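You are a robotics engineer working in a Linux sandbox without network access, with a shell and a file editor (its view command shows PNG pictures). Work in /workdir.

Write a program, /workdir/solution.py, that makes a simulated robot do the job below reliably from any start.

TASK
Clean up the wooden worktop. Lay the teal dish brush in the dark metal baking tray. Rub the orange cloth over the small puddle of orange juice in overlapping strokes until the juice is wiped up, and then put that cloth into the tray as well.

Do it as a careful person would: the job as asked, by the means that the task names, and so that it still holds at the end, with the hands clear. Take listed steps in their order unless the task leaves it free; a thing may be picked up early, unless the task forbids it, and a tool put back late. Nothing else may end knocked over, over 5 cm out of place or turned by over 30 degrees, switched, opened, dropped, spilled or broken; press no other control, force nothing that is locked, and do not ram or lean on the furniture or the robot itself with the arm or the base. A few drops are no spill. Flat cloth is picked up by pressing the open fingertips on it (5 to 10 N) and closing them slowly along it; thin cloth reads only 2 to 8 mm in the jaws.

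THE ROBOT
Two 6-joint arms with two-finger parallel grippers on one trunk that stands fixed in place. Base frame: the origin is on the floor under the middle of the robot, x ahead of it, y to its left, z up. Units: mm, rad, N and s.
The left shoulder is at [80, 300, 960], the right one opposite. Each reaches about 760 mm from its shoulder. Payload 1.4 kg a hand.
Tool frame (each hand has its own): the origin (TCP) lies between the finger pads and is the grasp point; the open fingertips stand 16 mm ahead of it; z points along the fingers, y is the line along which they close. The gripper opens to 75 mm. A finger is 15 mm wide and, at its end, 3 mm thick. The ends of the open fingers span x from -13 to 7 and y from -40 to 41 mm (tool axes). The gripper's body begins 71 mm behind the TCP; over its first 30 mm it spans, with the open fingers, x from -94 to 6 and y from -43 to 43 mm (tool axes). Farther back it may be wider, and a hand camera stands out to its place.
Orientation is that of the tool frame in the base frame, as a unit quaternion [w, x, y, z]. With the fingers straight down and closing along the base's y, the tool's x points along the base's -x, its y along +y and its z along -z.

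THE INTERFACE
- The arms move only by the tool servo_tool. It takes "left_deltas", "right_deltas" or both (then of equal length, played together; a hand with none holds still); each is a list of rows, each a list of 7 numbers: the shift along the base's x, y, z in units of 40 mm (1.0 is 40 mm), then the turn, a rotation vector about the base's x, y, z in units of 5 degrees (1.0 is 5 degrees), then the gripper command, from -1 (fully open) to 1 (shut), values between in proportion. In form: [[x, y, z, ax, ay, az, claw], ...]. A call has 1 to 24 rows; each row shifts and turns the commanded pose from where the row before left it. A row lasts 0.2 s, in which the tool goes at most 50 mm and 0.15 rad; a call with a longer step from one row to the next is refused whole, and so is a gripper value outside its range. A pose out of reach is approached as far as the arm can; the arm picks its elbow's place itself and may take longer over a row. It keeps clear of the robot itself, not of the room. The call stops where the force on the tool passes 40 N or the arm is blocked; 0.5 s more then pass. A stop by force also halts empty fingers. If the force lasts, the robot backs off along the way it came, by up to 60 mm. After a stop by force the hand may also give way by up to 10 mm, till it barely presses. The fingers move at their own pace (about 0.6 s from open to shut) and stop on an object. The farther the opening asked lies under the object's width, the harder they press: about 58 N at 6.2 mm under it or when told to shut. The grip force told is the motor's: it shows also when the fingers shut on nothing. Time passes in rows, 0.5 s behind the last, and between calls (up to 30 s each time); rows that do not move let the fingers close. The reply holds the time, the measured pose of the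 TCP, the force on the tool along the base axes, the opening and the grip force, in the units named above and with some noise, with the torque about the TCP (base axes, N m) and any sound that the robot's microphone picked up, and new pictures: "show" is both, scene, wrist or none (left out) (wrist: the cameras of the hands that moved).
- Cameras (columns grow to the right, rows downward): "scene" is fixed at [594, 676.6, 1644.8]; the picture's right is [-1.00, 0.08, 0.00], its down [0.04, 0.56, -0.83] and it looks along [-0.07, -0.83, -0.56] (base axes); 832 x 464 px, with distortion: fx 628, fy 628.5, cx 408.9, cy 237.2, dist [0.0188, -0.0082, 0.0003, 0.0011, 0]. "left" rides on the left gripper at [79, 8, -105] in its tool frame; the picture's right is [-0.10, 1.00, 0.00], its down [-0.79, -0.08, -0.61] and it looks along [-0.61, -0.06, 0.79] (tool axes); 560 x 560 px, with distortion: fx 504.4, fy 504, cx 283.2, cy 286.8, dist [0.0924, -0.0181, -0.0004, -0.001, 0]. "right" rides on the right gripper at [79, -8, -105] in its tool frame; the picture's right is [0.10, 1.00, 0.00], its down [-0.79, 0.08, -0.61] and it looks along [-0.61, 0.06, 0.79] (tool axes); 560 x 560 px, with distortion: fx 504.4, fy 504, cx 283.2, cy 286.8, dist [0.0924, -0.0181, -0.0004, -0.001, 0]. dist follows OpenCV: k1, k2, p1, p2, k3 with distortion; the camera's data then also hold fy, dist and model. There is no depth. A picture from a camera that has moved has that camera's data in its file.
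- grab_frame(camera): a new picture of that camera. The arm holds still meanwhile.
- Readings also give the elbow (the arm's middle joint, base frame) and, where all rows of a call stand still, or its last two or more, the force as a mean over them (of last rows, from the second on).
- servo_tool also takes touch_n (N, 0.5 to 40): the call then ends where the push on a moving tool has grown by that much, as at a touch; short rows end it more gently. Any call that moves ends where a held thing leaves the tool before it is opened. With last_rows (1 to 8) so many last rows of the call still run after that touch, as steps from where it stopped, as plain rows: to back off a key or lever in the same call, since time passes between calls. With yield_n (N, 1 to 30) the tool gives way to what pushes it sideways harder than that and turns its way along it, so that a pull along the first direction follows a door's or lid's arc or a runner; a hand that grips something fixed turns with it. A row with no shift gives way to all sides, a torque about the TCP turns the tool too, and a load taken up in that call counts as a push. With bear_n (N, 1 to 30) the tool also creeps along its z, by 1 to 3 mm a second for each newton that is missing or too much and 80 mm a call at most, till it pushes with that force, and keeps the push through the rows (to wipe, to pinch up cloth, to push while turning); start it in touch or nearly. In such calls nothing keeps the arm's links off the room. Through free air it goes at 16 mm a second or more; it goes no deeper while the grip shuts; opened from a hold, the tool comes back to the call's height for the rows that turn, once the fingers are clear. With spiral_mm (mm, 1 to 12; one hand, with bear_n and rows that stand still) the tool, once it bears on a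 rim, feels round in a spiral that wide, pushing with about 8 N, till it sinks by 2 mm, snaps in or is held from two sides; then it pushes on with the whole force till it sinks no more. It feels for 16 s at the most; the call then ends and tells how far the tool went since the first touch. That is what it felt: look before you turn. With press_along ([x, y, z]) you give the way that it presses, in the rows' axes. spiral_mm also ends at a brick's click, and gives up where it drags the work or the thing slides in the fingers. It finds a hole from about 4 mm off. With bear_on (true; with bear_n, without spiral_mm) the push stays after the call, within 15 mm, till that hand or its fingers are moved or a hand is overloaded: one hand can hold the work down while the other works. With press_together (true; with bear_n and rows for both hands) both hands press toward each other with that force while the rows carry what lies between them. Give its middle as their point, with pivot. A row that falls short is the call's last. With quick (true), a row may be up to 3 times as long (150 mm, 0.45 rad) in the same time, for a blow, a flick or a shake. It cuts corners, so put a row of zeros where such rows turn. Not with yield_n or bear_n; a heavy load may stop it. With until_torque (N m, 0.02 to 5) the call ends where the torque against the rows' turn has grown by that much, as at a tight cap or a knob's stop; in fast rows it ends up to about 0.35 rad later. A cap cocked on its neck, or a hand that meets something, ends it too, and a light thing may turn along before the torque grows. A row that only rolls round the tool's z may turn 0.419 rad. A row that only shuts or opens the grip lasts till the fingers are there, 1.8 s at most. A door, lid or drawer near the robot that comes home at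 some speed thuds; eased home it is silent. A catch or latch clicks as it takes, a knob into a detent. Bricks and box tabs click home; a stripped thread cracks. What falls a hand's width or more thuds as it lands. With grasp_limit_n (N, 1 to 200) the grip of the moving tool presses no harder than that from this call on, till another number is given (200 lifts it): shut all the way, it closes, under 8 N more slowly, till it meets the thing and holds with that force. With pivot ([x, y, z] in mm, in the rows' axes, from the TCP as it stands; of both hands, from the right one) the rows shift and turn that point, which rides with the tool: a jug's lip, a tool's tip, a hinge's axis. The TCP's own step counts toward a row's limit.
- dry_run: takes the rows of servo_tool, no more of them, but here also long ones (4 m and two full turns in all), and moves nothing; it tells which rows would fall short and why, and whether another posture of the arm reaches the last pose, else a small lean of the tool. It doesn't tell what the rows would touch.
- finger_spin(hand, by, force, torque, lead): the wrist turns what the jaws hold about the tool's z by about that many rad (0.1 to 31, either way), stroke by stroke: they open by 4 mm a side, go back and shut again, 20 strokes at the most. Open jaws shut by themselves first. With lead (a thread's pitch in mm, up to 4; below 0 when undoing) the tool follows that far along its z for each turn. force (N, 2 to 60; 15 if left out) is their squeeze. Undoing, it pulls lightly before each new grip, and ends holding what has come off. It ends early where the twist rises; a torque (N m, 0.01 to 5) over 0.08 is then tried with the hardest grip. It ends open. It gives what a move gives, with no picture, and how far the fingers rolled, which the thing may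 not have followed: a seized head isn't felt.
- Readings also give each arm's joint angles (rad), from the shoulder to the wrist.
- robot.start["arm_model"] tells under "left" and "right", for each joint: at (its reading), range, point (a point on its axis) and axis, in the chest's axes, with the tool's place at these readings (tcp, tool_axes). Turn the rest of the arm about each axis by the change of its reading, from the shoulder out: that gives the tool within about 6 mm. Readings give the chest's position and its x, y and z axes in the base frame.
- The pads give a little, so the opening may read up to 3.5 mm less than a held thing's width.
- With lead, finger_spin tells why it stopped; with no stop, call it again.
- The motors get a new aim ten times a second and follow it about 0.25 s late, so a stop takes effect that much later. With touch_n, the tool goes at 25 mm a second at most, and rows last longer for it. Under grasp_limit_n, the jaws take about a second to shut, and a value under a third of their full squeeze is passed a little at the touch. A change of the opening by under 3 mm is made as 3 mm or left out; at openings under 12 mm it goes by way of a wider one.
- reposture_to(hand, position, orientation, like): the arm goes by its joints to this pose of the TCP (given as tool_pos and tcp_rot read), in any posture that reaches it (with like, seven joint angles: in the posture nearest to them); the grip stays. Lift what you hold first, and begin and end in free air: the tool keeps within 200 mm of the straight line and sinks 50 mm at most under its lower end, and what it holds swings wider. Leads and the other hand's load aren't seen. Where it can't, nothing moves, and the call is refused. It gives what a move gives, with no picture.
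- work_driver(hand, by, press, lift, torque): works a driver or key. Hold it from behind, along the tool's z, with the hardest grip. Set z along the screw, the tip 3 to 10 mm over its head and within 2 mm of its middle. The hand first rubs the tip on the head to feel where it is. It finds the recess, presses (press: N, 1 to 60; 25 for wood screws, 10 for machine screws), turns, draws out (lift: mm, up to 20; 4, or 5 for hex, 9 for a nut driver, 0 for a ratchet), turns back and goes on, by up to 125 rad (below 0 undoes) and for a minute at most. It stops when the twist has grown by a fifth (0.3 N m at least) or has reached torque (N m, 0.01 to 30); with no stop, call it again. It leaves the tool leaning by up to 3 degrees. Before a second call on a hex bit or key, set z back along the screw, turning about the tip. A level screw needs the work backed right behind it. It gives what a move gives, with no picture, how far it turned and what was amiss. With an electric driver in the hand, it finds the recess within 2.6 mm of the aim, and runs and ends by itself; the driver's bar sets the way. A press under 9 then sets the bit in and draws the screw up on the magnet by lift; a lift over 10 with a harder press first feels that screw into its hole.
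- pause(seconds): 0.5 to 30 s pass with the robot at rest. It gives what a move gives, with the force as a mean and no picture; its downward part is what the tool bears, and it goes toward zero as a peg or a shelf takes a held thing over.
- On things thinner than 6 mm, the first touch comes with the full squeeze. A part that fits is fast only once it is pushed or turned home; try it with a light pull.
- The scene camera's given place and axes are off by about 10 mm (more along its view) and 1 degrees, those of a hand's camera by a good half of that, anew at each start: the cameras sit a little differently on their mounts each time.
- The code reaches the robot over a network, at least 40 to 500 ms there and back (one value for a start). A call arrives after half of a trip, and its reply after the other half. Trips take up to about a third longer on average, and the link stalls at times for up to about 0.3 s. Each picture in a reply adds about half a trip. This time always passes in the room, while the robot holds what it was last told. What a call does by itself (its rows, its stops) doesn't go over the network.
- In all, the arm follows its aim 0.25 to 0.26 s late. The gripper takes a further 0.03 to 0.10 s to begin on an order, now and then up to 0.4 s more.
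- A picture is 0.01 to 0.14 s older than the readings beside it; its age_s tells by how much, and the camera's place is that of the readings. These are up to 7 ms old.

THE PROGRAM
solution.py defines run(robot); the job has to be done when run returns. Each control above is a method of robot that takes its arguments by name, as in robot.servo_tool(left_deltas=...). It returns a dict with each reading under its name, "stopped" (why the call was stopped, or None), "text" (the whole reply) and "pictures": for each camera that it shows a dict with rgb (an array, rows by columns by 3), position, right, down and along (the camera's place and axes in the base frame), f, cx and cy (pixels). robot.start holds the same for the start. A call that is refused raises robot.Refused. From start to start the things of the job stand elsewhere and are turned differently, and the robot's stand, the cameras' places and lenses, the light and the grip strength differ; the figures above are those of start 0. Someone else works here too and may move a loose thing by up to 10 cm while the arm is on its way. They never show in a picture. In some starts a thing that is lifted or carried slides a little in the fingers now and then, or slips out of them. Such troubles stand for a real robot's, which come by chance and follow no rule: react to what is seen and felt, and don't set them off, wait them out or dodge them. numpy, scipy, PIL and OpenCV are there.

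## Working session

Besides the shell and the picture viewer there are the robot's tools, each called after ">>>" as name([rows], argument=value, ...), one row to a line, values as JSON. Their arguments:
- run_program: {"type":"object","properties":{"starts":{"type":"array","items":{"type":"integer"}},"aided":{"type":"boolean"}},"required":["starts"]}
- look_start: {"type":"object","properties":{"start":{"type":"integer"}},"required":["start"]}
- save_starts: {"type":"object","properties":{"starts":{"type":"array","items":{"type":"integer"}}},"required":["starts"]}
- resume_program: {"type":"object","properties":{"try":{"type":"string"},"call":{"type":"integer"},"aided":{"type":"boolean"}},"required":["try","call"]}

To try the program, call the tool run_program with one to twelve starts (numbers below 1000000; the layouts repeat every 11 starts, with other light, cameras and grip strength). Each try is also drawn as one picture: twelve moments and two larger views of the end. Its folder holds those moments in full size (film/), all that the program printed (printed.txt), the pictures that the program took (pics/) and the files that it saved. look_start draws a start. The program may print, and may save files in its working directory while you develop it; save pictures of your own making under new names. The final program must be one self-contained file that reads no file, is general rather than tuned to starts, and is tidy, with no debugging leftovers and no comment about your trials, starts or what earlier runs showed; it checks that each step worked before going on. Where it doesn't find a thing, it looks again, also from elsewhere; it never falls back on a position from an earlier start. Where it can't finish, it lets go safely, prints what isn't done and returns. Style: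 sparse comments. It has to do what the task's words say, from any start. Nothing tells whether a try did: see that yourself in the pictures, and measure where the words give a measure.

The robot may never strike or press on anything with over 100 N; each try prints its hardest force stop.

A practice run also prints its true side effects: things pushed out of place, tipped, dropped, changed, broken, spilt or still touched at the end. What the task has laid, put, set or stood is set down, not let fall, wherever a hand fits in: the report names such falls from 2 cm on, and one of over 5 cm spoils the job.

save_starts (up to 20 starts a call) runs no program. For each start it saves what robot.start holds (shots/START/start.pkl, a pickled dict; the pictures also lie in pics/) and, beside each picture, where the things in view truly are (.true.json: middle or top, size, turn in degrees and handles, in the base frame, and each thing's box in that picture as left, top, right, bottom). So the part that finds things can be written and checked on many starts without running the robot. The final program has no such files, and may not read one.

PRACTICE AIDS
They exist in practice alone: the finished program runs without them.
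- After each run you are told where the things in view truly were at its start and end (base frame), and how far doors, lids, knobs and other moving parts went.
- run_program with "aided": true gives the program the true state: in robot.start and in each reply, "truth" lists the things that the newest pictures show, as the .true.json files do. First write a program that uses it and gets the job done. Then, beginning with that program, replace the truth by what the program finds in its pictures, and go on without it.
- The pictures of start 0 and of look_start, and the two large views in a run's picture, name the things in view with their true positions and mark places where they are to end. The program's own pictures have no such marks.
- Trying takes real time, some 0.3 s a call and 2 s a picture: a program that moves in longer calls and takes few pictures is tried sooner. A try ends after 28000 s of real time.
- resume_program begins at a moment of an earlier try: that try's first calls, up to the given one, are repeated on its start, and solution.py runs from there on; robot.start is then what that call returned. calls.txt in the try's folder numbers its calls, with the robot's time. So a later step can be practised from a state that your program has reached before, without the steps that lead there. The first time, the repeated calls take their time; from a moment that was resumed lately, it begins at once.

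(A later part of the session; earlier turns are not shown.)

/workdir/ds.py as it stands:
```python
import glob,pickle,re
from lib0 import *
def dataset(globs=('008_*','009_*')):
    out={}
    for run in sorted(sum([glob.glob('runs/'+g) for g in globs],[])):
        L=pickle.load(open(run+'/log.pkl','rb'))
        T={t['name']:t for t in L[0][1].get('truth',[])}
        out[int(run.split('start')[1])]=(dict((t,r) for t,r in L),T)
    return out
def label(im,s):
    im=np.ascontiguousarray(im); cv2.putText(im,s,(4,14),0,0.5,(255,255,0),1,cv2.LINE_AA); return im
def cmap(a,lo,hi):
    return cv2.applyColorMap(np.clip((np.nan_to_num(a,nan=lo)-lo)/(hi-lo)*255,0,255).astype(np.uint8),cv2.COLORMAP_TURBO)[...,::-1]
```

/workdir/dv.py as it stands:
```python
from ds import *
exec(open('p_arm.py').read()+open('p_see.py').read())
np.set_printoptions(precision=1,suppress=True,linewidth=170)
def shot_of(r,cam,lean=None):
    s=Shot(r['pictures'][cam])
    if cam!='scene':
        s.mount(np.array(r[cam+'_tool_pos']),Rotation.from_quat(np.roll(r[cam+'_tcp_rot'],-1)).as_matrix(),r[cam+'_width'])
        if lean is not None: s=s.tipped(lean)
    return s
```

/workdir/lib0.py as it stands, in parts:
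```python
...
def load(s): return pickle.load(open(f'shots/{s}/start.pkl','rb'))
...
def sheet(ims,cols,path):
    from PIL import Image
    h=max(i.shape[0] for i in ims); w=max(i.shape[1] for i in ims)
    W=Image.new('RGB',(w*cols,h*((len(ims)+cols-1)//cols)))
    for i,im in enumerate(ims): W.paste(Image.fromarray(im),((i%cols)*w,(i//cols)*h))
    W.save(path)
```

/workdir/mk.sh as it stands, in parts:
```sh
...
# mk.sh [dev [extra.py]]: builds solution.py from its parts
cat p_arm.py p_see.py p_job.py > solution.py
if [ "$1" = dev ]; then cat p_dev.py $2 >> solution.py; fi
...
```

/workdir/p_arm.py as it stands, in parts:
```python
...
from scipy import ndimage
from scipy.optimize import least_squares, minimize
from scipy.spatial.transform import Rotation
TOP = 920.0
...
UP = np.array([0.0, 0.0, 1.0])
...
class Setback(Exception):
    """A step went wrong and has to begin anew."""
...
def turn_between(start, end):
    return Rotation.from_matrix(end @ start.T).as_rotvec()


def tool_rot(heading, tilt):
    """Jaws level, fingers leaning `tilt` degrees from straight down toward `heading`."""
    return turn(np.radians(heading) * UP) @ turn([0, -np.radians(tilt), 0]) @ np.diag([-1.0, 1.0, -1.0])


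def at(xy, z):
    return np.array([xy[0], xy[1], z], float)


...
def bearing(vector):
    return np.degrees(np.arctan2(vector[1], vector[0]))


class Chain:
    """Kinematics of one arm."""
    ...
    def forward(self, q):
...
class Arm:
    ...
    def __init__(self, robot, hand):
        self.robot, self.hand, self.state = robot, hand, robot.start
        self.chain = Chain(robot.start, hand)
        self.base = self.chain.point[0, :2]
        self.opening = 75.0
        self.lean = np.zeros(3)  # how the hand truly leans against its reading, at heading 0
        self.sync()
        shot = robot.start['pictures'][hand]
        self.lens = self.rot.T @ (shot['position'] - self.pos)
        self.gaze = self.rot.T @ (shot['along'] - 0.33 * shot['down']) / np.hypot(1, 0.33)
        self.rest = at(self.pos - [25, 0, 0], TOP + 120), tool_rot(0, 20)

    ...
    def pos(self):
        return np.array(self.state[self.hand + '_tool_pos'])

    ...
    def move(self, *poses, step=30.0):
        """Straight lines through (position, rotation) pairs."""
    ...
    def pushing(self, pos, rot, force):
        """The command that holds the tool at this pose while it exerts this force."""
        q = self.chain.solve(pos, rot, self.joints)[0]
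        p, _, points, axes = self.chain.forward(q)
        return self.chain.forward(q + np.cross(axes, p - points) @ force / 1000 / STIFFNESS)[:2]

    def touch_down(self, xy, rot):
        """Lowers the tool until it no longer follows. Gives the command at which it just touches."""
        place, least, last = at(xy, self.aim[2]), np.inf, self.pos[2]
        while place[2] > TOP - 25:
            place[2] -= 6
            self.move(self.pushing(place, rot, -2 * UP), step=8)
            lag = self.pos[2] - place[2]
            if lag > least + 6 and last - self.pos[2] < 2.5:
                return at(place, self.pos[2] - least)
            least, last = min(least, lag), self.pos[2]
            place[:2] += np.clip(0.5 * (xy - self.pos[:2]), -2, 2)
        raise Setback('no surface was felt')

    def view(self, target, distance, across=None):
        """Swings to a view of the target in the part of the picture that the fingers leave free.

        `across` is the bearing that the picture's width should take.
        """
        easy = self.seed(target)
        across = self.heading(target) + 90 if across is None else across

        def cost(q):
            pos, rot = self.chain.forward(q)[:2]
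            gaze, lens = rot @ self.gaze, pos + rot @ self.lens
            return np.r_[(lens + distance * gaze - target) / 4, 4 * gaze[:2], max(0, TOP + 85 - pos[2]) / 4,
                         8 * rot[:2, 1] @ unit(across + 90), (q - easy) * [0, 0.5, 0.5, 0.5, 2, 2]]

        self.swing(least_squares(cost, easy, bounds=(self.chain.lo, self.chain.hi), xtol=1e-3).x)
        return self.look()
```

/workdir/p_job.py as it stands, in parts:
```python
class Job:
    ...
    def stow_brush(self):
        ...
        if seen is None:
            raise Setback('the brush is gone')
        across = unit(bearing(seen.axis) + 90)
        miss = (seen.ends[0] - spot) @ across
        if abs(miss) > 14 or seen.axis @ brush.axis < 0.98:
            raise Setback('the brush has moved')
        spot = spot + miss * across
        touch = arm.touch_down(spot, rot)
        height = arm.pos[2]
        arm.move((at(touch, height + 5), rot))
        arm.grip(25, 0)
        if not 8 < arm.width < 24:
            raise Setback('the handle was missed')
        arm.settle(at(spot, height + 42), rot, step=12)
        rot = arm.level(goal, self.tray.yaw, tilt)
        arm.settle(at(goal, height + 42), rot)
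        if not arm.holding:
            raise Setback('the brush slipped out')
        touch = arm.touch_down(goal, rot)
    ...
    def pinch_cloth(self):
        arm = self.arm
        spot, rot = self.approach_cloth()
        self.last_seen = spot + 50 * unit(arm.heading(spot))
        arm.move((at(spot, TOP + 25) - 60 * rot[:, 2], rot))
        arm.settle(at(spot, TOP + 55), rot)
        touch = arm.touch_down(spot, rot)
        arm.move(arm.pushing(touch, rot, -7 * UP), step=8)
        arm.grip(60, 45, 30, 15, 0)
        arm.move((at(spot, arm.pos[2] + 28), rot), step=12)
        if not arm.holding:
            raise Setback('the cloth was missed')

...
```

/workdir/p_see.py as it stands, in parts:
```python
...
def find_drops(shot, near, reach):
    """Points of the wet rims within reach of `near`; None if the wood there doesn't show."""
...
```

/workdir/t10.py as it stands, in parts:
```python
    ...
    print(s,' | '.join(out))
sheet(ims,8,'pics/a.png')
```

View /workdir/runs/011_start1/film.png

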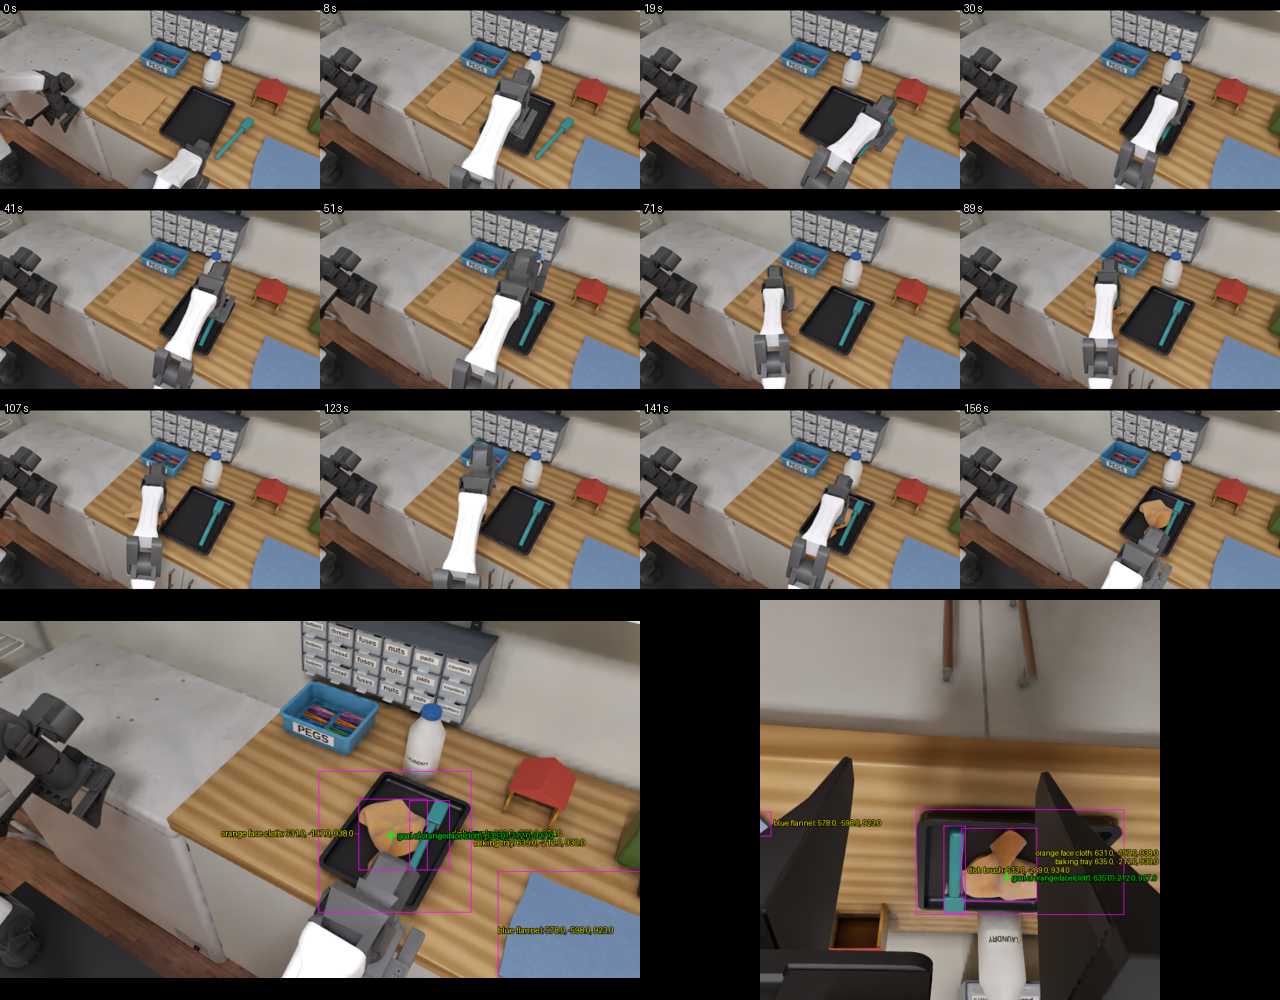

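```bash
cd /workdir && cut -c1-190 runs/011_start1/notes.txt; ls runs/011_start1 runs/011_start1/film
```

```text
1 1.9 r  [ 281.2 -302.1 1035.3] lag [-0. -0. -5.] tilt 19 F [-2. -0. -6.] w 75.0 0.0  
2 3.8 l  [ 280.1  300.7 1037.6] lag [-1. -0. -2.] tilt 20 F [ 0.  1. -0.] w 75.0 0.1  
3 3.8 PIC scene locate_tray/search tray None lean [0. 0.] pud None None
4 7.3 r locate_tray/view [ 437.4 -237.1 1082.7] lag [-1. -0.  0.] tilt 20 F [ 2. -0.  1.] w 75.0 0.2  
5 7.3 PIC right locate_tray/view tray None lean [0. 0.] pud None None
6 7.3 PIC scene stow_brush/approach_brush/search tray (array([ 641., -217.]), np.float64(-0.3)) lean [ 1.5 -0.8] pud None None
7 10.6 r stow_brush/approach_brush/swing_to [ 499.  -352.  1014.3] lag [-0.  2. -4.] tilt 29 F [10. -1.  4.] w 75.0 0.1  
8 10.6 PIC right stow_brush/approach_brush tray (array([ 641., -217.]), np.float64(-0.3)) lean [ 1.5 -0.8] pud None None
9 12.4 r stow_brush [ 535.7 -362.4 1002.3] lag [-1.  1.  2.] tilt 30 F [4. 1. 2.] w 56.0 0.0  
10 13.8 r stow_brush/settle [ 566.3 -371.8  976.4] lag [-4.  2.  1.] tilt 30 F [-5.  2. -1.] w 56.0 0.1  
11 14.7 r stow_brush/settle [ 571.9 -373.9  974.5] lag [-3.  1.  1.] tilt 30 F [-11.   1.  -4.] w 56.0 0.1  
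12 14.7 PIC right stow_brush tray (array([ 641., -217.]), np.float64(-0.3)) lean [ 1.5 -0.8] pud None None
13 16.3 r stow_brush/touch_down [ 568.  -371.7  961.9] lag [ 1. -0. -0.] tilt 29 F [ 8. -1.  3.] w 56.0 0.2  
14 17.4 r stow_brush/touch_down [ 568.6 -372.1  958.4] lag [-0. -1.  2.] tilt 29 F [ 2. -1.  2.] w 56.0 0.1  
15 18.3 r stow_brush/touch_down [ 568.4 -371.9  951.2] lag [-1. -1.  1.] tilt 29 F [ 3. -0.  2.] w 56.0 0.0  
16 19.3 r stow_brush/touch_down [ 569.7 -371.8  947. ] lag [-1. -0.  3.] tilt 29 F [ 2. -2.  2.] w 56.0 0.1  
17 20.2 r stow_brush/touch_down [ 571.  -371.7  943.6] lag [-0. -0.  6.] tilt 29 F [ 2. -1.  2.] w 56.0 0.0  
18 21.1 r stow_brush/touch_down [ 570.3 -371.9  936.8] lag [-1. -0.  5.] tilt 29 F [4. 0. 4.] w 55.9 0.1  
19 22.1 r stow_brush/touch_down [ 570.3 -372.   936.6] lag [-1. -0. 11.] tilt 29 F [ 6. -0.  7.] w 55.9 0.0  
20 23.0 r stow_brush [ 572.5 -372.4  941.2] lag [-3. -0. -0.] tilt 30 F [-11.   1.  -3.] w 56.0 0.1  
21 24.5 r stow_brush/grip [ 575.1 -372.4  944.6] lag [ 0. -0.  3.] tilt 30 F [1. 0. 1.] w 15.1 52.9  
22 26.1 r stow_brush/settle [ 567.9 -371.3  974.7] lag [-3.  1. -4.] tilt 29 F [ 2. -1. -1.] w 15.1 52.3  
23 27.1 r stow_brush/settle [ 570.4 -371.4  984. ] lag [-3.  1.  2.] tilt 30 F [-14.   1.  -6.] w 15.1 52.6  
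24 29.6 r stow_brush/settle [ 594.6 -272.   977.4] lag [-3. -3. -1.] tilt 30 F [11.  2.  4.] w 15.1 52.7  
25 30.5 r stow_brush/settle [ 596.5 -269.2  980.1] lag [-4. -3.  0.] tilt 30 F [-8. -1. -3.] w 15.1 53.3  
26 31.6 r stow_brush/touch_down [ 590.8 -269.6  962.3] lag [-3. -0. -6.] tilt 28 F [5. 0. 0.] w 15.1 53.3  
27 32.7 r stow_brush/touch_down [ 593.2 -269.5  961.7] lag [-3. -1. -0.] tilt 28 F [8. 1. 4.] w 15.1 53.6  
28 33.6 r stow_brush/touch_down [ 595.4 -269.3  959.4] lag [-3. -1.  4.] tilt 29 F [1. 0. 2.] w 15.0 53.0  
29 34.6 r stow_brush [ 598.6 -268.7  968.2] lag [-3. -0. -3.] tilt 29 F [-14.  -2.  -5.] w 15.0 52.8  
30 37.3 r stow_brush/release/grip [ 596.3 -269.9  965.6] lag [-5. -1. -5.] tilt 29 F [-2. -0. -2.] w 37.9 0.0  
31 39.5 r stow_brush/release [ 564.8 -269.  1044.1] lag [ 1. -1. -3.] tilt 30 F [9. 1. 3.] w 37.9 0.0  
32 41.3 r stow_brush/release/grip [ 564.9 -269.3 1043.6] lag [ 1. -1. -3.] tilt 30 F [-1. -0.  1.] w 75.0 0.0  
33 43.2 r stow_brush/locate_tray/view [ 439.1 -237.1 1078.6] lag [ 3. -3. -4.] tilt 20 F [ 9. -0.  6.] w 75.0 0.1  
34 43.2 PIC right stow_brush/locate_tray/view tray (array([ 641., -217.]), np.float64(-0.3)) lean [ 1.5 -0.8] pud None None
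35 43.2 PIC scene locate_puddle/search tray (array([ 640., -217.]), np.float64(-0.3)) lean [ 1.5 -0.8] pud None None
36 46.5 r locate_puddle/view [ 478.1 -130.4 1050.4] lag [-2. -1.  2.] tilt 22 F [-10.  -4.  -8.] w 75.0 0.1  
37 46.5 PIC right locate_puddle/view tray (array([ 640., -217.]), np.float64(-0.3)) lean [ 1.5 -0.8] pud None None
38 48.1 r locate_puddle/view [ 464.2  -95.9 1029.6] lag [-1. -2.  3.] tilt 18 F [-6. -3. -4.] w 75.0 0.1  
39 48.1 PIC right locate_puddle/view tray (array([ 640., -217.]), np.float64(-0.3)) lean [ 1.5 -0.8] pud None None
40 51.3 r locate_puddle/hang/swing_to [ 622.1 -218.5 1168.8] lag [ 2. -1. -6.] tilt 69 F [10.  2.  7.] w 75.0 0.2  
41 55.2 l locate_puddle/view [ 420.2  -18.7 1064.5] lag [-1.  3.  4.] tilt 28 F [ 1. -1.  2.] w 75.0 0.0  
42 55.2 PIC left locate_puddle/view tray (array([ 640., -217.]), np.float64(-0.3)) lean [ 1.5 -0.8] pud [493.60427554 -81.59366983] None
43 59.7 l locate_puddle/swing_to [ 280.2  299.5 1041.4] lag [-1. -1.  1.] tilt 20 F [-2. -0. -2.] w 75.0 0.1  
44 62.3 r pinch_cloth/approach_cloth/view [ 440.5  -38.  1069.1] lag [ 2. -1.  4.] tilt 26 F [-4. -2. -2.] w 75.0 0.0  
45 62.3 PIC right pinch_cloth/approach_cloth/view tray (array([ 640., -217.]), np.float64(-0.3)) lean [ 1.5 -0.8] pud [493.60427554 -81.59366983] [  4.375 -10.   ]
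46 64.6 r pinch_cloth/approach_cloth/swing_to [ 469.3  -20.2 1007.8] lag [-0.  2. -5.] tilt 31 F [0. 0. 0.] w 75.0 0.0  
47 64.6 PIC right wipe_and_stow_cloth/pinch_cloth/approach_cloth tray (array([ 640., -217.]), np.float64(-0.3)) lean [ 1.5 -0.8] pud [493.60427554 -81.59366983] [  4.375 -10.   ]
48 66.1 r wipe_and_stow_cloth/pinch_cloth [498.1  -2.4 998.8] lag [-1. -0.  3.] tilt 32 F [-9. -6. -4.] w 75.0 0.1  
49 67.6 r wipe_and_stow_cloth/pinch_cloth/settle [523.4  13.2 974.7] lag [-1.  0.  5.] tilt 32 F [3. 3. 2.] w 75.0 0.1  
50 68.7 r wipe_and_stow_cloth/pinch_cloth/touch_down [522.8  13.1 953.2] lag [-1.  1. -4.] tilt 30 F [5. 3. 1.] w 75.0 0.0  
51 69.6 r wipe_and_stow_cloth/pinch_cloth/touch_down [525.1  13.8 948.7] lag [-0.  1. -2.] tilt 30 F [7. 6. 4.] w 75.0 0.1  
52 70.6 r wipe_and_stow_cloth/pinch_cloth/touch_down [525.8  14.3 944. ] lag [ 0.  1. -1.] tilt 31 F [9. 7. 4.] w 75.0 0.1  
53 71.5 r wipe_and_stow_cloth/pinch_cloth/touch_down [526.7  15.1 942.6] lag [1. 2. 4.] tilt 31 F [7. 4. 4.] w 75.0 0.1  
54 72.6 r wipe_and_stow_cloth/pinch_cloth [521.4  11.7 942.6] lag [ 3.  4. 12.] tilt 29 F [-8. -4. -2.] w 75.0 0.0  
55 80.9 r wipe_and_stow_cloth/pinch_cloth/grip [521.3  11.7 942.4] lag [ 3.  4. 12.] tilt 29 F [-2. -1.  0.] w 5.7 10.3  
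56 82.6 r wipe_and_stow_cloth/pinch_cloth [524.9  14.3 968.6] lag [-1. -0. -2.] tilt 32 F [3. 2. 1.] w 5.7 10.1  
57 85.8 r wipe_and_stow_cloth/lift_cloth/carry [ 523.    14.1 1174.7] lag [-2. -0. -0.] tilt 62 F [ -9.  -6. -10.] w 5.7 9.7  
58 89.2 r wipe_and_stow_cloth/rub/carry [533.  -41.2 984.2] lag [-0.  0.  7.] tilt 28 F [3. 2. 1.] w 5.7 10.2  
59 90.3 r wipe_and_stow_cloth/rub/touch_down [532.1 -41.8 967.4] lag [ 1.  1. -0.] tilt 26 F [4. 3. 2.] w 5.7 9.5  
60 92.1 r wipe_and_stow_cloth/rub/touch_down [525.6 -45.2 942.3] lag [4. 3. 9.] tilt 22 F [-0. -0.  2.] w 5.7 9.5  
61 93.7 r wipe_and_stow_cloth/rub/touch_down [533.8 -40.8 947.8] lag [-2. -1. -7.] tilt 25 F [5. 3. 1.] w 5.7 9.7  
62 97.8 r wipe_and_stow_cloth/rub/carry [537.2 -42.6 966.1] lag [-1.  1.  4.] tilt 27 F [-10.  -5.  -4.] w 5.7 9.7  
63 102.2 r wipe_and_stow_cloth/rub/carry [535.4 -55.2 966.8] lag [-3. -0.  4.] tilt 26 F [-10.  -6.  -4.] w 5.7 9.2  
64 106.5 r wipe_and_stow_cloth/rub/carry [535.5 -67.  965.1] lag [-3.  0.  2.] tilt 26 F [-14.  -6.  -5.] w 5.7 9.9  
65 110.9 r wipe_and_stow_cloth/rub/carry [536.4 -78.4 965.2] lag [-1.  1.  2.] tilt 26 F [-10.  -5.  -4.] w 5.7 9.1  
66 115.3 r wipe_and_stow_cloth/rub/carry [535.8 -91.1 966.2] lag [-2.  0.  3.] tilt 26 F [-10.  -4.  -4.] w 5.7 9.1  
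67 119.7 r wipe_and_stow_cloth/rub/carry [536.2 -99.7 966.5] lag [-1. -0.  3.] tilt 26 F [-11.  -4.  -5.] w 5.7 9.4  
68 123.1 r wipe_and_stow_cloth/lift_cloth/carry [ 540.7  -99.1 1165.5] lag [ 5.  1. -9.] tilt 61 F [-0. -1. -3.] w 5.7 9.5  
69 125.0 r wipe_and_stow_cloth/hang [ 616.  -219.2 1172. ] lag [-4. -2. -3.] tilt 69 F [-9. -0. -6.] w 5.6 9.4  
70 129.1 l wipe_and_stow_cloth/check_juice/view [ 420.8  -20.1 1064.2] lag [-0.  1.  4.] tilt 29 F [ 5. -4.  4.] w 75.0 0.1  
71 129.1 PIC left wipe_and_stow_cloth/check_juice/view tray (array([ 640., -217.]), np.float64(-0.3)) lean [ 1.5 -0.8] pud [493.60427554 -81.59366983] [  4.375 -10.   ]
72 133.3 l wipe_and_stow_cloth/check_juice/swing_to [ 281.   300.3 1041.1] lag [ 0. -1.  1.] tilt 20 F [ 3. -2.  4.] w 75.0 0.0  
73 137.8 r wipe_and_stow_cloth/lay_down/carry [ 570.9 -216.5  978.3] lag [ 1. -2.  3.] tilt 26 F [-12.  -3.  -5.] w 5.6 8.7  
74 139.0 r wipe_and_stow_cloth/lay_down/touch_down [ 568.3 -216.8  967.7] lag [ 1. -2.  4.] tilt 25 F [4. 1. 2.] w 5.6 9.3  
75 139.9 r wipe_and_stow_cloth/lay_down/touch_down [ 568.5 -215.6  960.5] lag [ 0. -2.  3.] tilt 25 F [2. 0. 1.] w 5.6 8.8  
76 140.9 r wipe_and_stow_cloth/lay_down/touch_down [ 569.9 -215.3  955.5] lag [ 1. -3.  4.] tilt 25 F [-4. -1. -1.] w 5.6 9.2  
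77 141.8 r wipe_and_stow_cloth/lay_down/touch_down [ 571.1 -213.7  949. ] lag [ 2. -2.  3.] tilt 25 F [5. 0. 3.] w 5.6 9.0  
78 142.8 r wipe_and_stow_cloth/lay_down/touch_down [ 572.  -213.6  947.2] lag [ 3. -2.  7.] tilt 26 F [6. 1. 6.] w 5.6 8.6  
79 143.7 r wipe_and_stow_cloth/lay_down/touch_down [ 572.9 -213.2  946.1] lag [ 5. -1. 12.] tilt 27 F [7. 1. 6.] w 5.6 8.6  
80 144.7 r wipe_and_stow_cloth/lay_down [ 572.2 -213.5  955.3] lag [ 1. -2.  4.] tilt 26 F [8. 1. 4.] w 5.6 9.1  
81 146.4 r wipe_and_stow_cloth/release/grip [ 570.2 -213.4  950.5] lag [-1. -2. -1.] tilt 25 F [-5. -0. -1.] w 39.6 0.0  
82 148.7 r wipe_and_stow_cloth/release [ 543.7 -218.7 1024.3] lag [  2.  -1. -10.] tilt 25 F [8. 1. 4.] w 39.6 0.2  
83 150.0 r wipe_and_stow_cloth/release/grip [ 543.5 -219.2 1024.8] lag [ 1. -1. -9.] tilt 25 F [4. 2. 1.] w 74.6 0.0  
84 152.0 r wipe_and_stow_cloth/locate_tray/view [ 437.9 -234.4 1081.3] lag [ 2.  0. -1.] tilt 20 F [4. 1. 2.] w 74.6 0.1  
85 152.0 PIC right wipe_and_stow_cloth/locate_tray/view tray (array([ 640., -217.]), np.float64(-0.3)) lean [ 1.5 -0.8] pud [493.60427554 -81.59366983] [  4.375 -10.   ]
86 155.7 r swing_to [ 281.8 -301.8 1041.3] lag [ 0. -0.  1.] tilt 20 F [2. 1. 3.] w 74.6 0.0  
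runs/011_start1:
calls.txt
film
film.png
log.pkl
notes.txt
pics
printed.txt
solution.py

runs/011_start1/film:
00_0s.png
01_8s.png
02_19s.png
03_30s.png
04_41s.png
05_51s.png
06_71s.png
07_89s.png
08_107s.png
09_123s.png
10_141s.png
11_156s.png
```

```bash
cd /workdir && cut -c1-150 runs/011_start7/notes.txt | sed 's/wipe_and_stow_cloth/W/; s/ tray (array.*//' | awk 'NR>5' ; cat > v3.py <<'E'
import sys,glob
from lib0 import *
# usage: v3.py 'runglob' suffix:cam,... cols scale [crop]; matches tags that contain the text
ims=[]
for run in sorted(sum([glob.glob('runs/'+g) for g in sys.argv[1].split(',')],[])):
    L=pickle.load(open(run+'/log.pkl','rb'))
    for t,r in L:
        for tc in sys.argv[2].split(','):
            tag,cam=tc.split(':')
            if (tag in t or tag==str(r.get('n'))) and cam in r['pictures']:
                im=r['pictures'][cam]['rgb']; sc=float(sys.argv[4])
                if len(sys.argv)>5:
                    l,tp,rr,b=map(int,sys.argv[5].split(',')); im=im[tp:b,l:rr]
                im=cv2.resize(np.ascontiguousarray(im),None,fx=sc,fy=sc,interpolation=cv2.INTER_AREA if sc<1 else cv2.INTER_CUBIC)
                cv2.putText(im,run.split('start')[1]+':%s '%r.get('n')+t[-22:],(4,14),0,0.45,(255,255,0),1,cv2.LINE_AA); ims.append(im); break
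sheet(ims,int(sys.argv[3]),'pics/a.png')
E
python3 v3.py '011_*' locate_puddle/view:left,check_juice:left 3 0.8 0,0,560,430
```

```text
6 8.1 PIC scene stow_brush/approach_brush/search
7 11.3 r stow_brush/approach_brush/swing_to [ 439.5 -391.6 1013.3] lag [ 1.  1. -5.] tilt 29 F [ 4. -2.  2.] w 75.1 0.0  
8 11.3 PIC right stow_brush/approach_brush
9 12.9 r stow_brush [ 489.9 -375.3  999.8] lag [-4. -1. -1.] tilt 30 F [-6.  1. -3.] w 55.9 0.1  
10 14.1 r stow_brush/settle [ 524.3 -375.3  975.9] lag [-5. -2.  1.] tilt 30 F [-7.  0. -2.] w 55.9 0.1  
11 14.9 r stow_brush/settle [ 531.  -372.3  975.8] lag [-2. -1.  2.] tilt 30 F [-6.  0. -2.] w 55.9 0.1  
12 14.9 PIC right stow_brush
13 16.1 r stow_brush/touch_down [ 524.  -369.6  959.8] lag [-2. -1. -3.] tilt 29 F [ 5. -2.  3.] w 55.9 0.1  
14 16.8 r stow_brush/touch_down [ 526.8 -369.9  957.6] lag [-1. -1.  1.] tilt 29 F [ 2. -1.  3.] w 55.9 0.1  
15 17.6 r stow_brush/touch_down [ 528.6 -369.   954.8] lag [-0. -1.  4.] tilt 30 F [ 0. -1.  2.] w 55.9 0.0  
16 18.4 r stow_brush/touch_down [ 528.4 -369.3  948.6] lag [-0. -1.  4.] tilt 29 F [ 2. -1.  2.] w 55.9 0.0  
17 19.3 r stow_brush/touch_down [ 528.9 -369.2  947. ] lag [-0. -1.  8.] tilt 30 F [ 6. -2.  6.] w 55.9 0.0  
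18 20.1 r stow_brush [ 531.3 -370.7  952. ] lag [-1. -2.  0.] tilt 30 F [ 6. -2.  2.] w 55.9 0.0  
19 22.0 r stow_brush/grip [ 531.6 -370.   951.7] lag [-1. -2. -0.] tilt 30 F [-2.  0.  1.] w 15.1 60.3  
20 23.4 r stow_brush/settle [ 525.9 -368.4  981. ] lag [-3.  1. -8.] tilt 29 F [-3. -0. -5.] w 15.1 59.8  
21 24.2 r stow_brush/settle [ 530.4 -369.8  998.1] lag [-2. -0.  1.] tilt 30 F [-10.   3.  -4.] w 15.1 59.8  
22 27.2 r stow_brush/settle [ 594.4 -217.5  988.7] lag [-0. -2. -0.] tilt 30 F [-13.  -3.  -7.] w 15.1 60.0  
23 28.2 r stow_brush/touch_down [ 590.4 -217.8  970.1] lag [-1. -1. -7.] tilt 28 F [-8. -1. -4.] w 15.1 59.9  
24 29.1 r stow_brush/touch_down [ 592.3 -216.4  966. ] lag [-1. -1. -5.] tilt 28 F [15.  1.  3.] w 15.1 60.0  
25 29.8 r stow_brush/touch_down [ 595.  -216.2  961.2] lag [ 0. -1. -4.] tilt 28 F [11.  1.  5.] w 15.1 60.0  
26 30.6 r stow_brush/touch_down [ 594.5 -216.2  960.9] lag [-0. -1.  2.] tilt 29 F [10.  1.  6.] w 15.1 60.1  
27 31.4 r stow_brush [ 596.4 -215.8  975.3] lag [-2. -1.  2.] tilt 30 F [-1. -1. -0.] w 15.1 59.7  
28 32.8 r stow_brush/release/grip [ 596.9 -216.   975.3] lag [-1. -2.  2.] tilt 30 F [-0. -1. -1.] w 38.1 0.0  
29 34.8 r stow_brush/release [ 565.5 -217.8 1047.7] lag [ 1. -0. -9.] tilt 32 F [10.  2.  5.] w 38.1 0.1  
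30 36.0 r stow_brush/release/grip [ 565.5 -217.6 1059.1] lag [ 1. -0.  3.] tilt 33 F [-4. -2. -3.] w 75.1 0.0  
31 37.8 r stow_brush/locate_tray/view [ 434.2 -190.9 1077.9] lag [ 1. -1. -4.] tilt 20 F [ 6. -0.  3.] w 75.1 0.1  
32 37.8 PIC right stow_brush/locate_tray/view
33 37.8 PIC scene locate_puddle/search
34 40.1 r locate_puddle/view [ 470.9  -93.1 1050. ] lag [6. 5. 3.] tilt 24 F [-9. -6. -8.] w 75.1 0.1  
35 40.1 PIC right locate_puddle/view
36 41.4 r locate_puddle/view [ 464.7  -28.1 1023.7] lag [-2. -1.  1.] tilt 24 F [-2. -0. -1.] w 75.1 0.0  
37 41.4 PIC right locate_puddle/view
38 43.8 r locate_puddle/hang/swing_to [ 606.6 -161.8 1172.2] lag [ 1.  3. -3.] tilt 70 F [10.  3.  7.] w 75.1 0.0  
39 47.2 l locate_puddle/view [ 429.4   40.6 1069.3] lag [1. 2. 3.] tilt 25 F [-8.  7. -7.] w 75.1 0.0  
40 47.2 PIC left locate_puddle/view
41 50.9 l locate_puddle/swing_to [ 281.8  299.5 1042. ] lag [-0. -0.  2.] tilt 20 F [ 4. -1.  3.] w 75.1 0.0  
42 53.4 r pinch_cloth/approach_cloth/view [ 446.5    2.7 1073.5] lag [15. 14. 11.] tilt 32 F [-7. -6. -7.] w 75.1 0.1  
43 53.4 PIC right pinch_cloth/approach_cloth/view
44 55.6 r pinch_cloth/approach_cloth/swing_to [ 473.8   40.9 1001.5] lag [ 2.  2. -3.] tilt 42 F [7. 5. 3.] w 75.1 0.0  
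45 55.6 PIC right W/pinch_cloth/approach_cloth
46 56.8 r W/pinch_cloth [492.6  55.3 993.8] lag [ 0. -2.  3.] tilt 41 F [-10.  -7.  -5.] w 75.1 0.0  
47 58.0 r W/pinch_cloth/settle [522.9  83.2 983.3] lag [ 2. -0.  8.] tilt 42 F [-11.  -9.  -5.] w 75.1 0.1  
48 58.8 r W/pinch_cloth/settle [518.6  80.9 960.8] lag [ 0. -3. -6.] tilt 39 F [12.  8.  4.] w 75.1 0.0  
49 59.8 r W/pinch_cloth/touch_down [519.8  81.6 959.7] lag [2. 1. 7.] tilt 40 F [5. 4. 3.] w 75.1 0.0  
50 60.5 r W/pinch_cloth/touch_down [520.6  82.7 958.8] lag [ 3.  1. 12.] tilt 40 F [6. 4. 5.] w 75.1 0.1  
51 61.3 r W/pinch_cloth/touch_down [521.8  84.3 958.4] lag [ 4.  3. 18.] tilt 41 F [6. 4. 7.] w 75.1 0.0  
52 62.3 r W/pinch_cloth [519.3  83.  957.8] lag [10.  9. 26.] tilt 40 F [7. 5. 7.] w 74.8 0.1  
53 70.9 r W/pinch_cloth/grip [516.   81.7 956.4] lag [ 7.  7. 25.] tilt 39 F [4. 3. 6.] w 5.9 8.3  
54 72.6 r W/pinch_cloth [513.9  77.1 964.8] lag [2. 1. 8.] tilt 37 F [-10.  -8.  -3.] w 5.9 8.1  
55 75.4 r W/lift_cloth/carry [ 504.9   69.4 1063.7] lag [-0. -1.  3.] tilt 47 F [7. 5. 4.] w 5.9 7.7  
56 80.0 r W/rub/carry [524.2  37.5 952.3] lag [ 0. 19. 36.] tilt 33 F [ 3.  4. 10.] w 5.7 7.0  
57 81.4 r W/rub/touch_down [553.1  44.8 948.3] lag [10. 13. 45.] tilt 41 F [ 5.  5. 10.] w 5.9 7.5  
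58 82.4 r W/rub/touch_down [554.5  45.9 954.8] lag [14. 16. 58.] tilt 43 F [ 4.  4. 12.] w 5.9 7.6  
59 86.4 r W/rub/carry [552.5  47.6 954.1] lag [ 6. 19. 49.] tilt 42 F [-11.  -6.   4.] w 5.9 7.6  
60 90.7 r W/rub/carry [552.   35.5 953.9] lag [ 6. 19. 48.] tilt 42 F [-11.  -4.   4.] w 5.9 7.2  
61 94.9 r W/rub/carry [551.8  24.1 953.4] lag [ 6. 19. 48.] tilt 42 F [-10.  -4.   5.] w 5.9 7.1  
62 99.1 r W/rub/carry [551.9  11.9 953.1] lag [ 7. 18. 47.] tilt 42 F [-12.  -5.   6.] w 5.9 7.8  
63 103.3 r W/rub/carry [5.511e+02 7.000e-01 9.528e+02] lag [ 7. 18. 46.] tilt 42 F [-10.  -4.   5.] w 5.9 7.8  
64 107.5 r W/rub/carry [550.2 -11.1 952.7] lag [ 7. 18. 46.] tilt 42 F [-9. -3.  6.] w 5.9 7.1  
65 111.7 r W/rub/carry [552.1 -18.1 952.5] lag [ 9. 16. 46.] tilt 42 F [-8. -3.  6.] w 5.9 7.8  
66 114.9 r W/lift_cloth/carry [ 550.9  -20.7 1177.4] lag [-1. -3.  2.] tilt 63 F [-8. -5. -8.] w 5.7 7.4  
67 116.9 r W/hang [ 608.6 -165.2 1164. ] lag [  3.  -0. -11.] tilt 69 F [9. 3. 6.] w 5.7 6.9  
68 120.2 l W/check_juice/view [ 427.9   39.5 1068.8] lag [-0.  1.  3.] tilt 24 F [ 3. -2.  2.] w 75.1 0.1  
69 120.2 PIC left W/check_juice/view
70 123.8 l W/check_juice/swing_to [ 282.3  298.8 1040.2] lag [ 0. -1.  0.] tilt 20 F [ 3. -1.  3.] w 75.1 0.0  
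71 129.3 r W/rub/carry [5.415e+02 5.000e-01 9.732e+02] lag [-0.  1. -5.] tilt 34 F [4. 3. 3.] w 5.7 7.2  
72 130.3 r W/rub/touch_down [ 5.404e+02 -4.000e-01  9.750e+02] lag [1. 1. 7.] tilt 33 F [-1. -1.  0.] w 5.7 7.1  
73 131.1 r W/rub/touch_down [5.415e+02 9.000e-01 9.685e+02] lag [-1.  1.  7.] tilt 33 F [-4. -3.  1.] w 5.7 6.4  
74 132.0 r W/rub/touch_down [543.1   1.3 964.2] lag [-1.  1.  9.] tilt 33 F [3. 1. 4.] w 5.7 6.7  
75 132.8 r W/rub/touch_down [544.9   2.1 960.6] lag [-1.  1. 12.] tilt 33 F [-8. -5. -0.] w 5.7 7.9  
76 133.6 r W/rub/touch_down [546.2   2.9 959.9] lag [-0.  1. 18.] tilt 33 F [-4. -1.  3.] w 5.7 7.3  
77 137.4 r W/rub/carry [548.6   7.8 982.4] lag [ 2. 11. 35.] tilt 36 F [-2. -1.  7.] w 5.7 7.7  
78 141.4 r W/rub/carry [548.3  -4.5 976. ] lag [ 2.  8. 28.] tilt 35 F [-12.  -5.   0.] w 5.7 7.5  
79 145.4 r W/rub/carry [545.7 -16.7 966.4] lag [ 0.  6. 19.] tilt 33 F [-12.  -6.  -2.] w 5.7 6.3  
80 149.4 r W/rub/carry [543.7 -27.9 958.2] lag [-1.  5. 10.] tilt 32 F [-14.  -5.  -2.] w 5.7 7.7  
81 153.4 r W/rub/carry [543.  -29.7 957. ] lag [-2.  3.  9.] tilt 32 F [-12.  -6.  -3.] w 5.7 7.6  
82 156.6 r W/lift_cloth/carry [ 542.9  -31.8 1176.8] lag [-0. -2.  2.] tilt 62 F [ -9.  -5. -10.] w 5.7 7.1  
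83 158.4 r W/hang [ 607.  -164.3 1165.2] lag [  1.   1. -10.] tilt 68 F [6. 1. 4.] w 5.7 6.6  
84 161.9 l W/check_juice/view [ 428.3   38.8 1069.3] lag [-0.  1.  3.] tilt 24 F [ 6. -4.  4.] w 75.1 0.0  
85 161.9 PIC left W/check_juice/view
86 165.4 l W/check_juice/swing_to [ 282.6  299.2 1041.3] lag [ 0. -0.  1.] tilt 19 F [ 3. -2.  3.] w 75.1 0.1  
87 170.9 r W/rub/carry [527.5  14.4 959.9] lag [-11.  22.  19.] tilt 31 F [4. 4. 4.] w 5.7 6.7  
88 171.9 r W/rub/carry [538.9   2.2 958.3] lag [ 0. 10. 18.] tilt 31 F [2. 2. 5.] w 5.7 6.6  
89 173.1 r W/rub/touch_down [546.2   2.2 929.8] lag [-3.  4.  2.] tilt 32 F [7. 5. 8.] w 5.7 7.3  
90 173.9 r W/rub/touch_down [556.7   7.6 950.3] lag [ 6. 10. 29.] tilt 37 F [ 7.  5. 11.] w 5.7 7.1  
91 177.9 r W/rub/carry [555.3   5.  977.7] lag [ 2. 10. 33.] tilt 38 F [-13.  -6.   2.] w 5.7 7.3  
92 181.9 r W/rub/carry [551.6 -10.3 963.3] lag [-1.  6. 19.] tilt 35 F [-12.  -5.  -1.] w 5.7 7.3  
93 186.0 r W/rub/carry [551.  -24.4 956.5] lag [-1.  4. 12.] tilt 34 F [-12.  -6.  -2.] w 5.7 7.4  
94 189.0 r W/lift_cloth/carry [ 550.4  -26.2 1177.3] lag [-1. -2.  2.] tilt 62 F [-10.  -6.  -7.] w 5.7 7.4  
95 190.9 r W/hang [ 608.5 -161.8 1164.4] lag [  3.   3. -11.] tilt 69 F [4. 1. 3.] w 5.7 7.6  
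96 194.3 l W/check_juice/view [ 429.2   39.2 1068.3] lag [1. 1. 2.] tilt 25 F [-7.  6. -6.] w 75.1 0.1  
97 194.3 PIC left W/check_juice/view
98 197.9 l W/check_juice/swing_to [ 281.9  300.4 1040.7] lag [-0.  1.  1.] tilt 20 F [ 2. -1.  2.] w 75.1 0.1  
99 202.3 r W/lay_down/carry [ 557.2 -160.   976.6] lag [ 1. -0.  2.] tilt 27 F [-5. -3. -3.] w 5.7 6.6  
100 203.3 r W/lay_down/touch_down [ 554.5 -160.6  964.4] lag [ 1. -0.  1.] tilt 25 F [6. 1. 3.] w 5.7 7.1  
101 204.1 r W/lay_down/touch_down [ 555.6 -160.5  956.1] lag [ 2. -1. -2.] tilt 25 F [7. 1. 5.] w 5.7 7.2  
102 204.8 r W/lay_down/touch_down [ 555.6 -160.4  955.9] lag [ 1. -1.  4.] tilt 25 F [7. 2. 5.] w 5.7 7.4  
103 205.6 r W/lay_down/touch_down [ 557.  -160.1  955.2] lag [ 3. -1.  9.] tilt 26 F [10.  3.  7.] w 5.7 7.1  
104 206.4 r W/lay_down [ 557.1 -158.8  964.7] lag [-0. -1. -0.] tilt 26 F [-11.  -4.  -4.] w 5.7 7.4  
105 207.8 r W/release/grip [ 557.3 -158.1  966.5] lag [0. 0. 1.] tilt 26 F [ 0. -0.  0.] w 39.7 0.2  
106 209.8 r W/release [ 542.8 -163.3 1040.6] lag [13.  3. -9.] tilt 29 F [-1. -0. -5.] w 39.7 0.0  
107 210.9 r W/release/grip [ 538.7 -164.7 1045.5] lag [ 9.  1. -4.] tilt 29 F [8. 1. 4.] w 74.8 0.1  
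108 212.8 r W/locate_tray/view [ 432.2 -189.2 1083.9] lag [8. 1. 2.] tilt 21 F [5. 1. 5.] w 74.8 0.0  
109 212.8 PIC right W/locate_tray/view
110 217.7 r swing_to [ 253.3 -581.1 1038. ] lag [ 3. -1. -2.] tilt 19 F [ 3. -3.  3.] w 74.8 0.1  
```

View /workdir/pics/a.png

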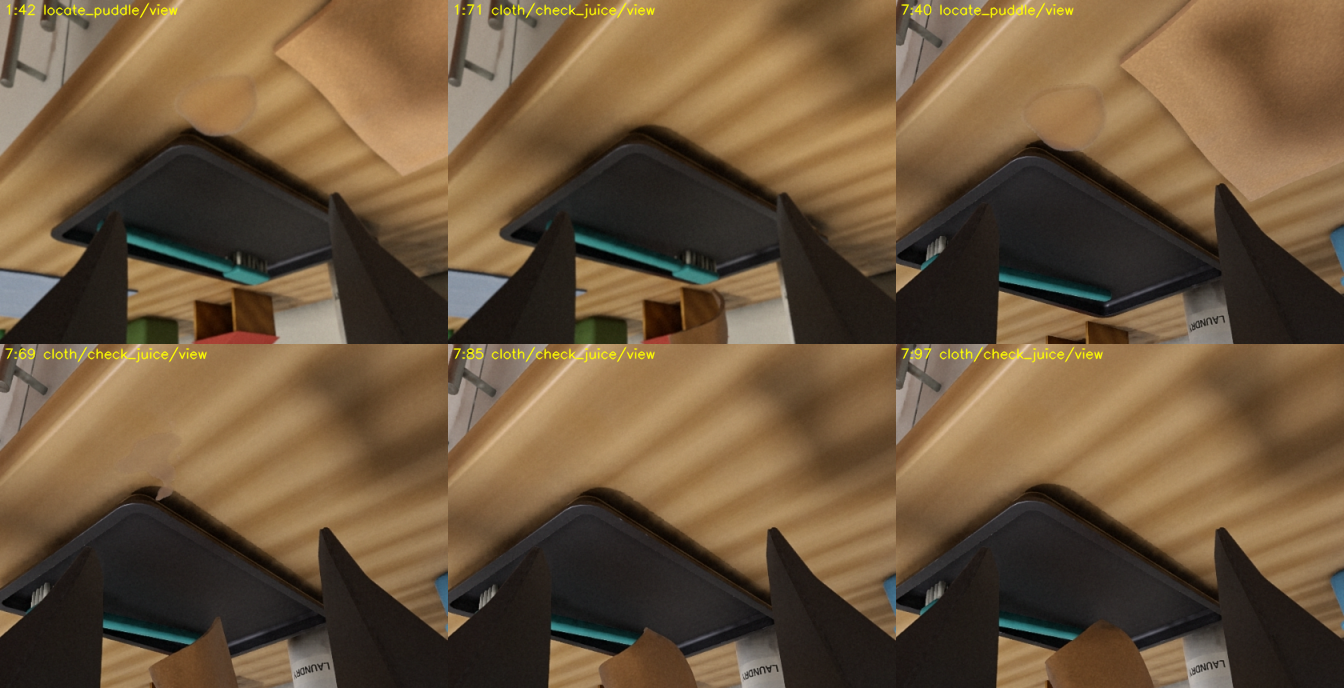

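```bash
cd /workdir && cat > t30.py <<'E'
from dv import *
L=pickle.load(open('runs/011_start7/log.pkl','rb'))
st=L[0][1]
ch=Chain(st,'right')
np.set_printoptions(precision=3)
print(ch.lo,ch.hi)
r=[r for t,r in L if r.get('n')==45][0]
q0=np.array(r['right_joint angles'])[ch.live]; print(q0)
def solve(self,pos,rot,q):
    q = np.clip(q, self.lo, self.hi)
    for i in range(40):
        p, r, points, axes = self.forward(q)
        error = np.r_[pos - p, 40 * turn_between(r, rot)]
        if i<8 or i>36: print(i,q,np.linalg.norm(error).round(2))
        jac = np.hstack([np.cross(axes, p - points), 40 * axes]).T
        pull = jac.T @ error
        jac[:, ((q <= self.lo) & (pull < 0)) | ((q >= self.hi) & (pull > 0))] = 0
        step = np.linalg.solve(jac.T @ jac + 10 * np.eye(6), jac.T @ error)
        if np.abs(step).max() < 1e-4:
            break
        q = np.clip(q + step * min(1, 0.3 / np.abs(step).max()), self.lo, self.hi)
    return q, np.linalg.norm(error)
sp=np.array([519,83,975.])
h=bearing(sp[:2]-ch.point[0,:2])
solve(ch,sp,tool_rot(h,40),q0)
E
python3 t30.py
```

```text
[-2.523 -1.476  0.5   -1.476  0.095 -1.999] [2.959 1.999 2.994 1.476 3.047 1.999]
[0.674 0.552 1.159 0.703 1.525 0.017]
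0 [0.674 0.552 1.159 0.703 1.525 0.017] 67.1
1 [0.693 0.793 0.859 0.778 1.563 0.005] 17.27
2 [0.696 0.913 0.642 0.881 1.571 0.   ] 3.04
3 [ 0.695  0.949  0.568  0.923  1.571 -0.   ] 0.4
4 [ 0.695  0.96   0.546  0.936  1.571 -0.   ] 0.07
5 [ 0.695  0.963  0.539  0.941  1.571 -0.   ] 0.02
6 [ 0.695  0.964  0.537  0.942  1.571 -0.   ] 0.01
7 [ 0.695  0.964  0.537  0.942  1.571 -0.   ] 0.0
```

```bash
cd /workdir && cat >> t30.py <<'E'
print()
solve(ch,np.array([540,75,940.]),tool_rot(h,30),np.array([ 0.695,0.964,0.537,0.942,1.571,0]))
print()
solve(ch,np.array([519,83,1100.]),tool_rot(h,50),np.array([ 0.695,0.964,0.5,0.942,1.571,0]))
E
python3 t30.py | tail -28
```

```text
4 [ 0.695  0.96   0.546  0.936  1.571 -0.   ] 0.07
5 [ 0.695  0.963  0.539  0.941  1.571 -0.   ] 0.02
6 [ 0.695  0.964  0.537  0.942  1.571 -0.   ] 0.01
7 [ 0.695  0.964  0.537  0.942  1.571 -0.   ] 0.0

0 [0.695 0.964 0.537 0.942 1.571 0.   ] 42.1
1 [ 0.679  1.141  0.5    1.123  1.56  -0.013] 86.15
2 [ 0.66   1.032  0.5    0.946  1.556 -0.031] 12.08
3 [ 0.66   1.186  0.5    1.129  1.555 -0.03 ] 108.84
4 [ 0.661  1.025  0.5    0.963  1.554 -0.029] 15.52
5 [ 0.661  1.182  0.5    1.138  1.554 -0.029] 108.62
6 [ 0.661  1.024  0.5    0.963  1.554 -0.029] 15.92
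7 [ 0.661  1.182  0.5    1.138  1.554 -0.029] 108.29
37 [ 0.661  1.182  0.5    1.138  1.554 -0.029] 108.3
38 [ 0.661  1.025  0.5    0.962  1.554 -0.029] 15.85
39 [ 0.661  1.182  0.5    1.138  1.554 -0.029] 108.3

0 [0.695 0.964 0.5   0.942 1.571 0.   ] 111.71
1 [ 0.695  0.773  0.5    0.94   1.571 -0.   ] 11.19
2 [ 0.695  0.786  0.5    0.892  1.571 -0.   ] 3.7
3 [ 0.695  0.93   0.5    1.088  1.571 -0.   ] 113.16
4 [ 0.695  0.76   0.5    0.941  1.571 -0.   ] 14.66
5 [ 0.695  0.923  0.5    1.103  1.571 -0.   ] 111.74
6 [ 0.695  0.758  0.5    0.94   1.571 -0.   ] 15.05
7 [ 0.695  0.923  0.5    1.102  1.571 -0.   ] 111.48
37 [ 0.695  0.923  0.5    1.102  1.571 -0.   ] 111.48
38 [ 0.695  0.759  0.5    0.94   1.571 -0.   ] 14.99
39 [ 0.695  0.923  0.5    1.102  1.571 -0.   ] 111.48
```

```bash
cd /workdir && python3 - <<'E'
s=open('p_arm.py').read()
a=s.index("            jac = np.hstack([np.cross(axes, p - points), 40 * axes]).T"); b=s.index("        return q, np.linalg.norm(error)")
s=s[:a]+"""            jac = np.vstack([np.hstack([np.cross(axes, p - points), 40 * axes]).T, 3 * np.eye(6)])
            room = np.clip([self.lo - q, self.hi - q], -0.3, 0.3)
            step = lsq_linear(jac, np.r_[error, np.zeros(6)], room, method='bvls').x
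            q = np.clip(q + step, self.lo, self.hi)
            if np.abs(step).max() < 1e-4:
                break
"""+s[b:]
s=s.replace("import least_squares, minimize","import least_squares, lsq_linear")
a=s.index("    def touch_down"); b=s.index("    def view(")
s=s[:a]+'''    def touch_down(self, xy, rot):
        """Lowers the tool with a light push until even a firmer one no longer moves it. Gives that place."""
        place, stalls = np.array(xy[:2], float), 0
        for _ in range(20):
            height = self.pos[2]
            self.move(self.pushing(at(place, height), rot, -(4 + 3 * stalls) * UP), step=7)
            stalls = stalls + 1 if height - self.pos[2] < 3 else 0
            if stalls == 2:
                return at(place, self.pos[2])
            if self.pos[2] < TOP - 5:
                break
            if not stalls:
                place += np.clip(0.5 * (xy - self.pos[:2]), -2, 2)
        raise Setback('no surface was felt')

'''+s[b:]
open('p_arm.py','w').write(s)
s=open('p_job.py').read()
s=s.replace("""        height = arm.pos[2]
        arm.move((at(touch, height + 5), rot))
""","""        height = touch[2]
        arm.move((touch + 3 * UP, rot))
""")
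s=s.replace("arm.pushing(touch, rot, -7 * UP)","arm.pushing(touch, rot, -8 * UP)")
open('p_job.py','w').write(s)
E
grep -n minimize p_*.py
cat > t31.py <<'E'
from dv import *
import time
L=pickle.load(open('runs/011_start7/log.pkl','rb'))
ch=Chain(L[0][1],'right')
np.set_printoptions(precision=3)
rng=np.random.default_rng(0)
t=time.time(); worst=0
for i in range(200):
    p=np.array([rng.uniform(450,650),rng.uniform(-500,150),rng.uniform(930,1200)]); h=bearing(p[:2]-ch.point[0,:2]); R=tool_rot(h+rng.uniform(-20,20),rng.uniform(20,70))
    q,e=ch.solve(p,R,np.array([ch.axis[0,2]*np.radians(h),.5,1.1,1,1.57,0]))
    q2,e2=ch.solve(p,R,q+rng.normal(0,.1,6))
    pp,RR=ch.forward(q)[:2]
    if abs(e-e2)>.1 or np.linalg.norm(pp-p)>6: print(p.round(),e.round(1),e2.round(1),(pp-p).round(1),np.degrees(np.linalg.norm(turn_between(R,RR))).round(1))
print((time.time()-t)/400)
# drops
for n in (69,85,97):
    r=[r for t,r in L if r.get('n')==n][0]
    s=shot_of(r,'left'); near=r['puddle']+r['skew']
    d=find_drops(s,near,57); print(n,near,None if d is None else (len(d), (d.mean(0)-near) if len(d) else 0, np.ptp(d,axis=0) if len(d) else 0))
E
python3 t31.py | tail -30
```

```text
[ 648.   97. 1008.] 30.7 30.7 [-4.8 -3.2 -2.1] 43.2
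0.0017219603061676026
69 [494.865 -50.722] (430, array([ -7.328, -19.828]), array([53.75, 37.5 ]))
85 [494.865 -50.722] (0, 0, 0)
97 [494.865 -50.722] (0, 0, 0)
```

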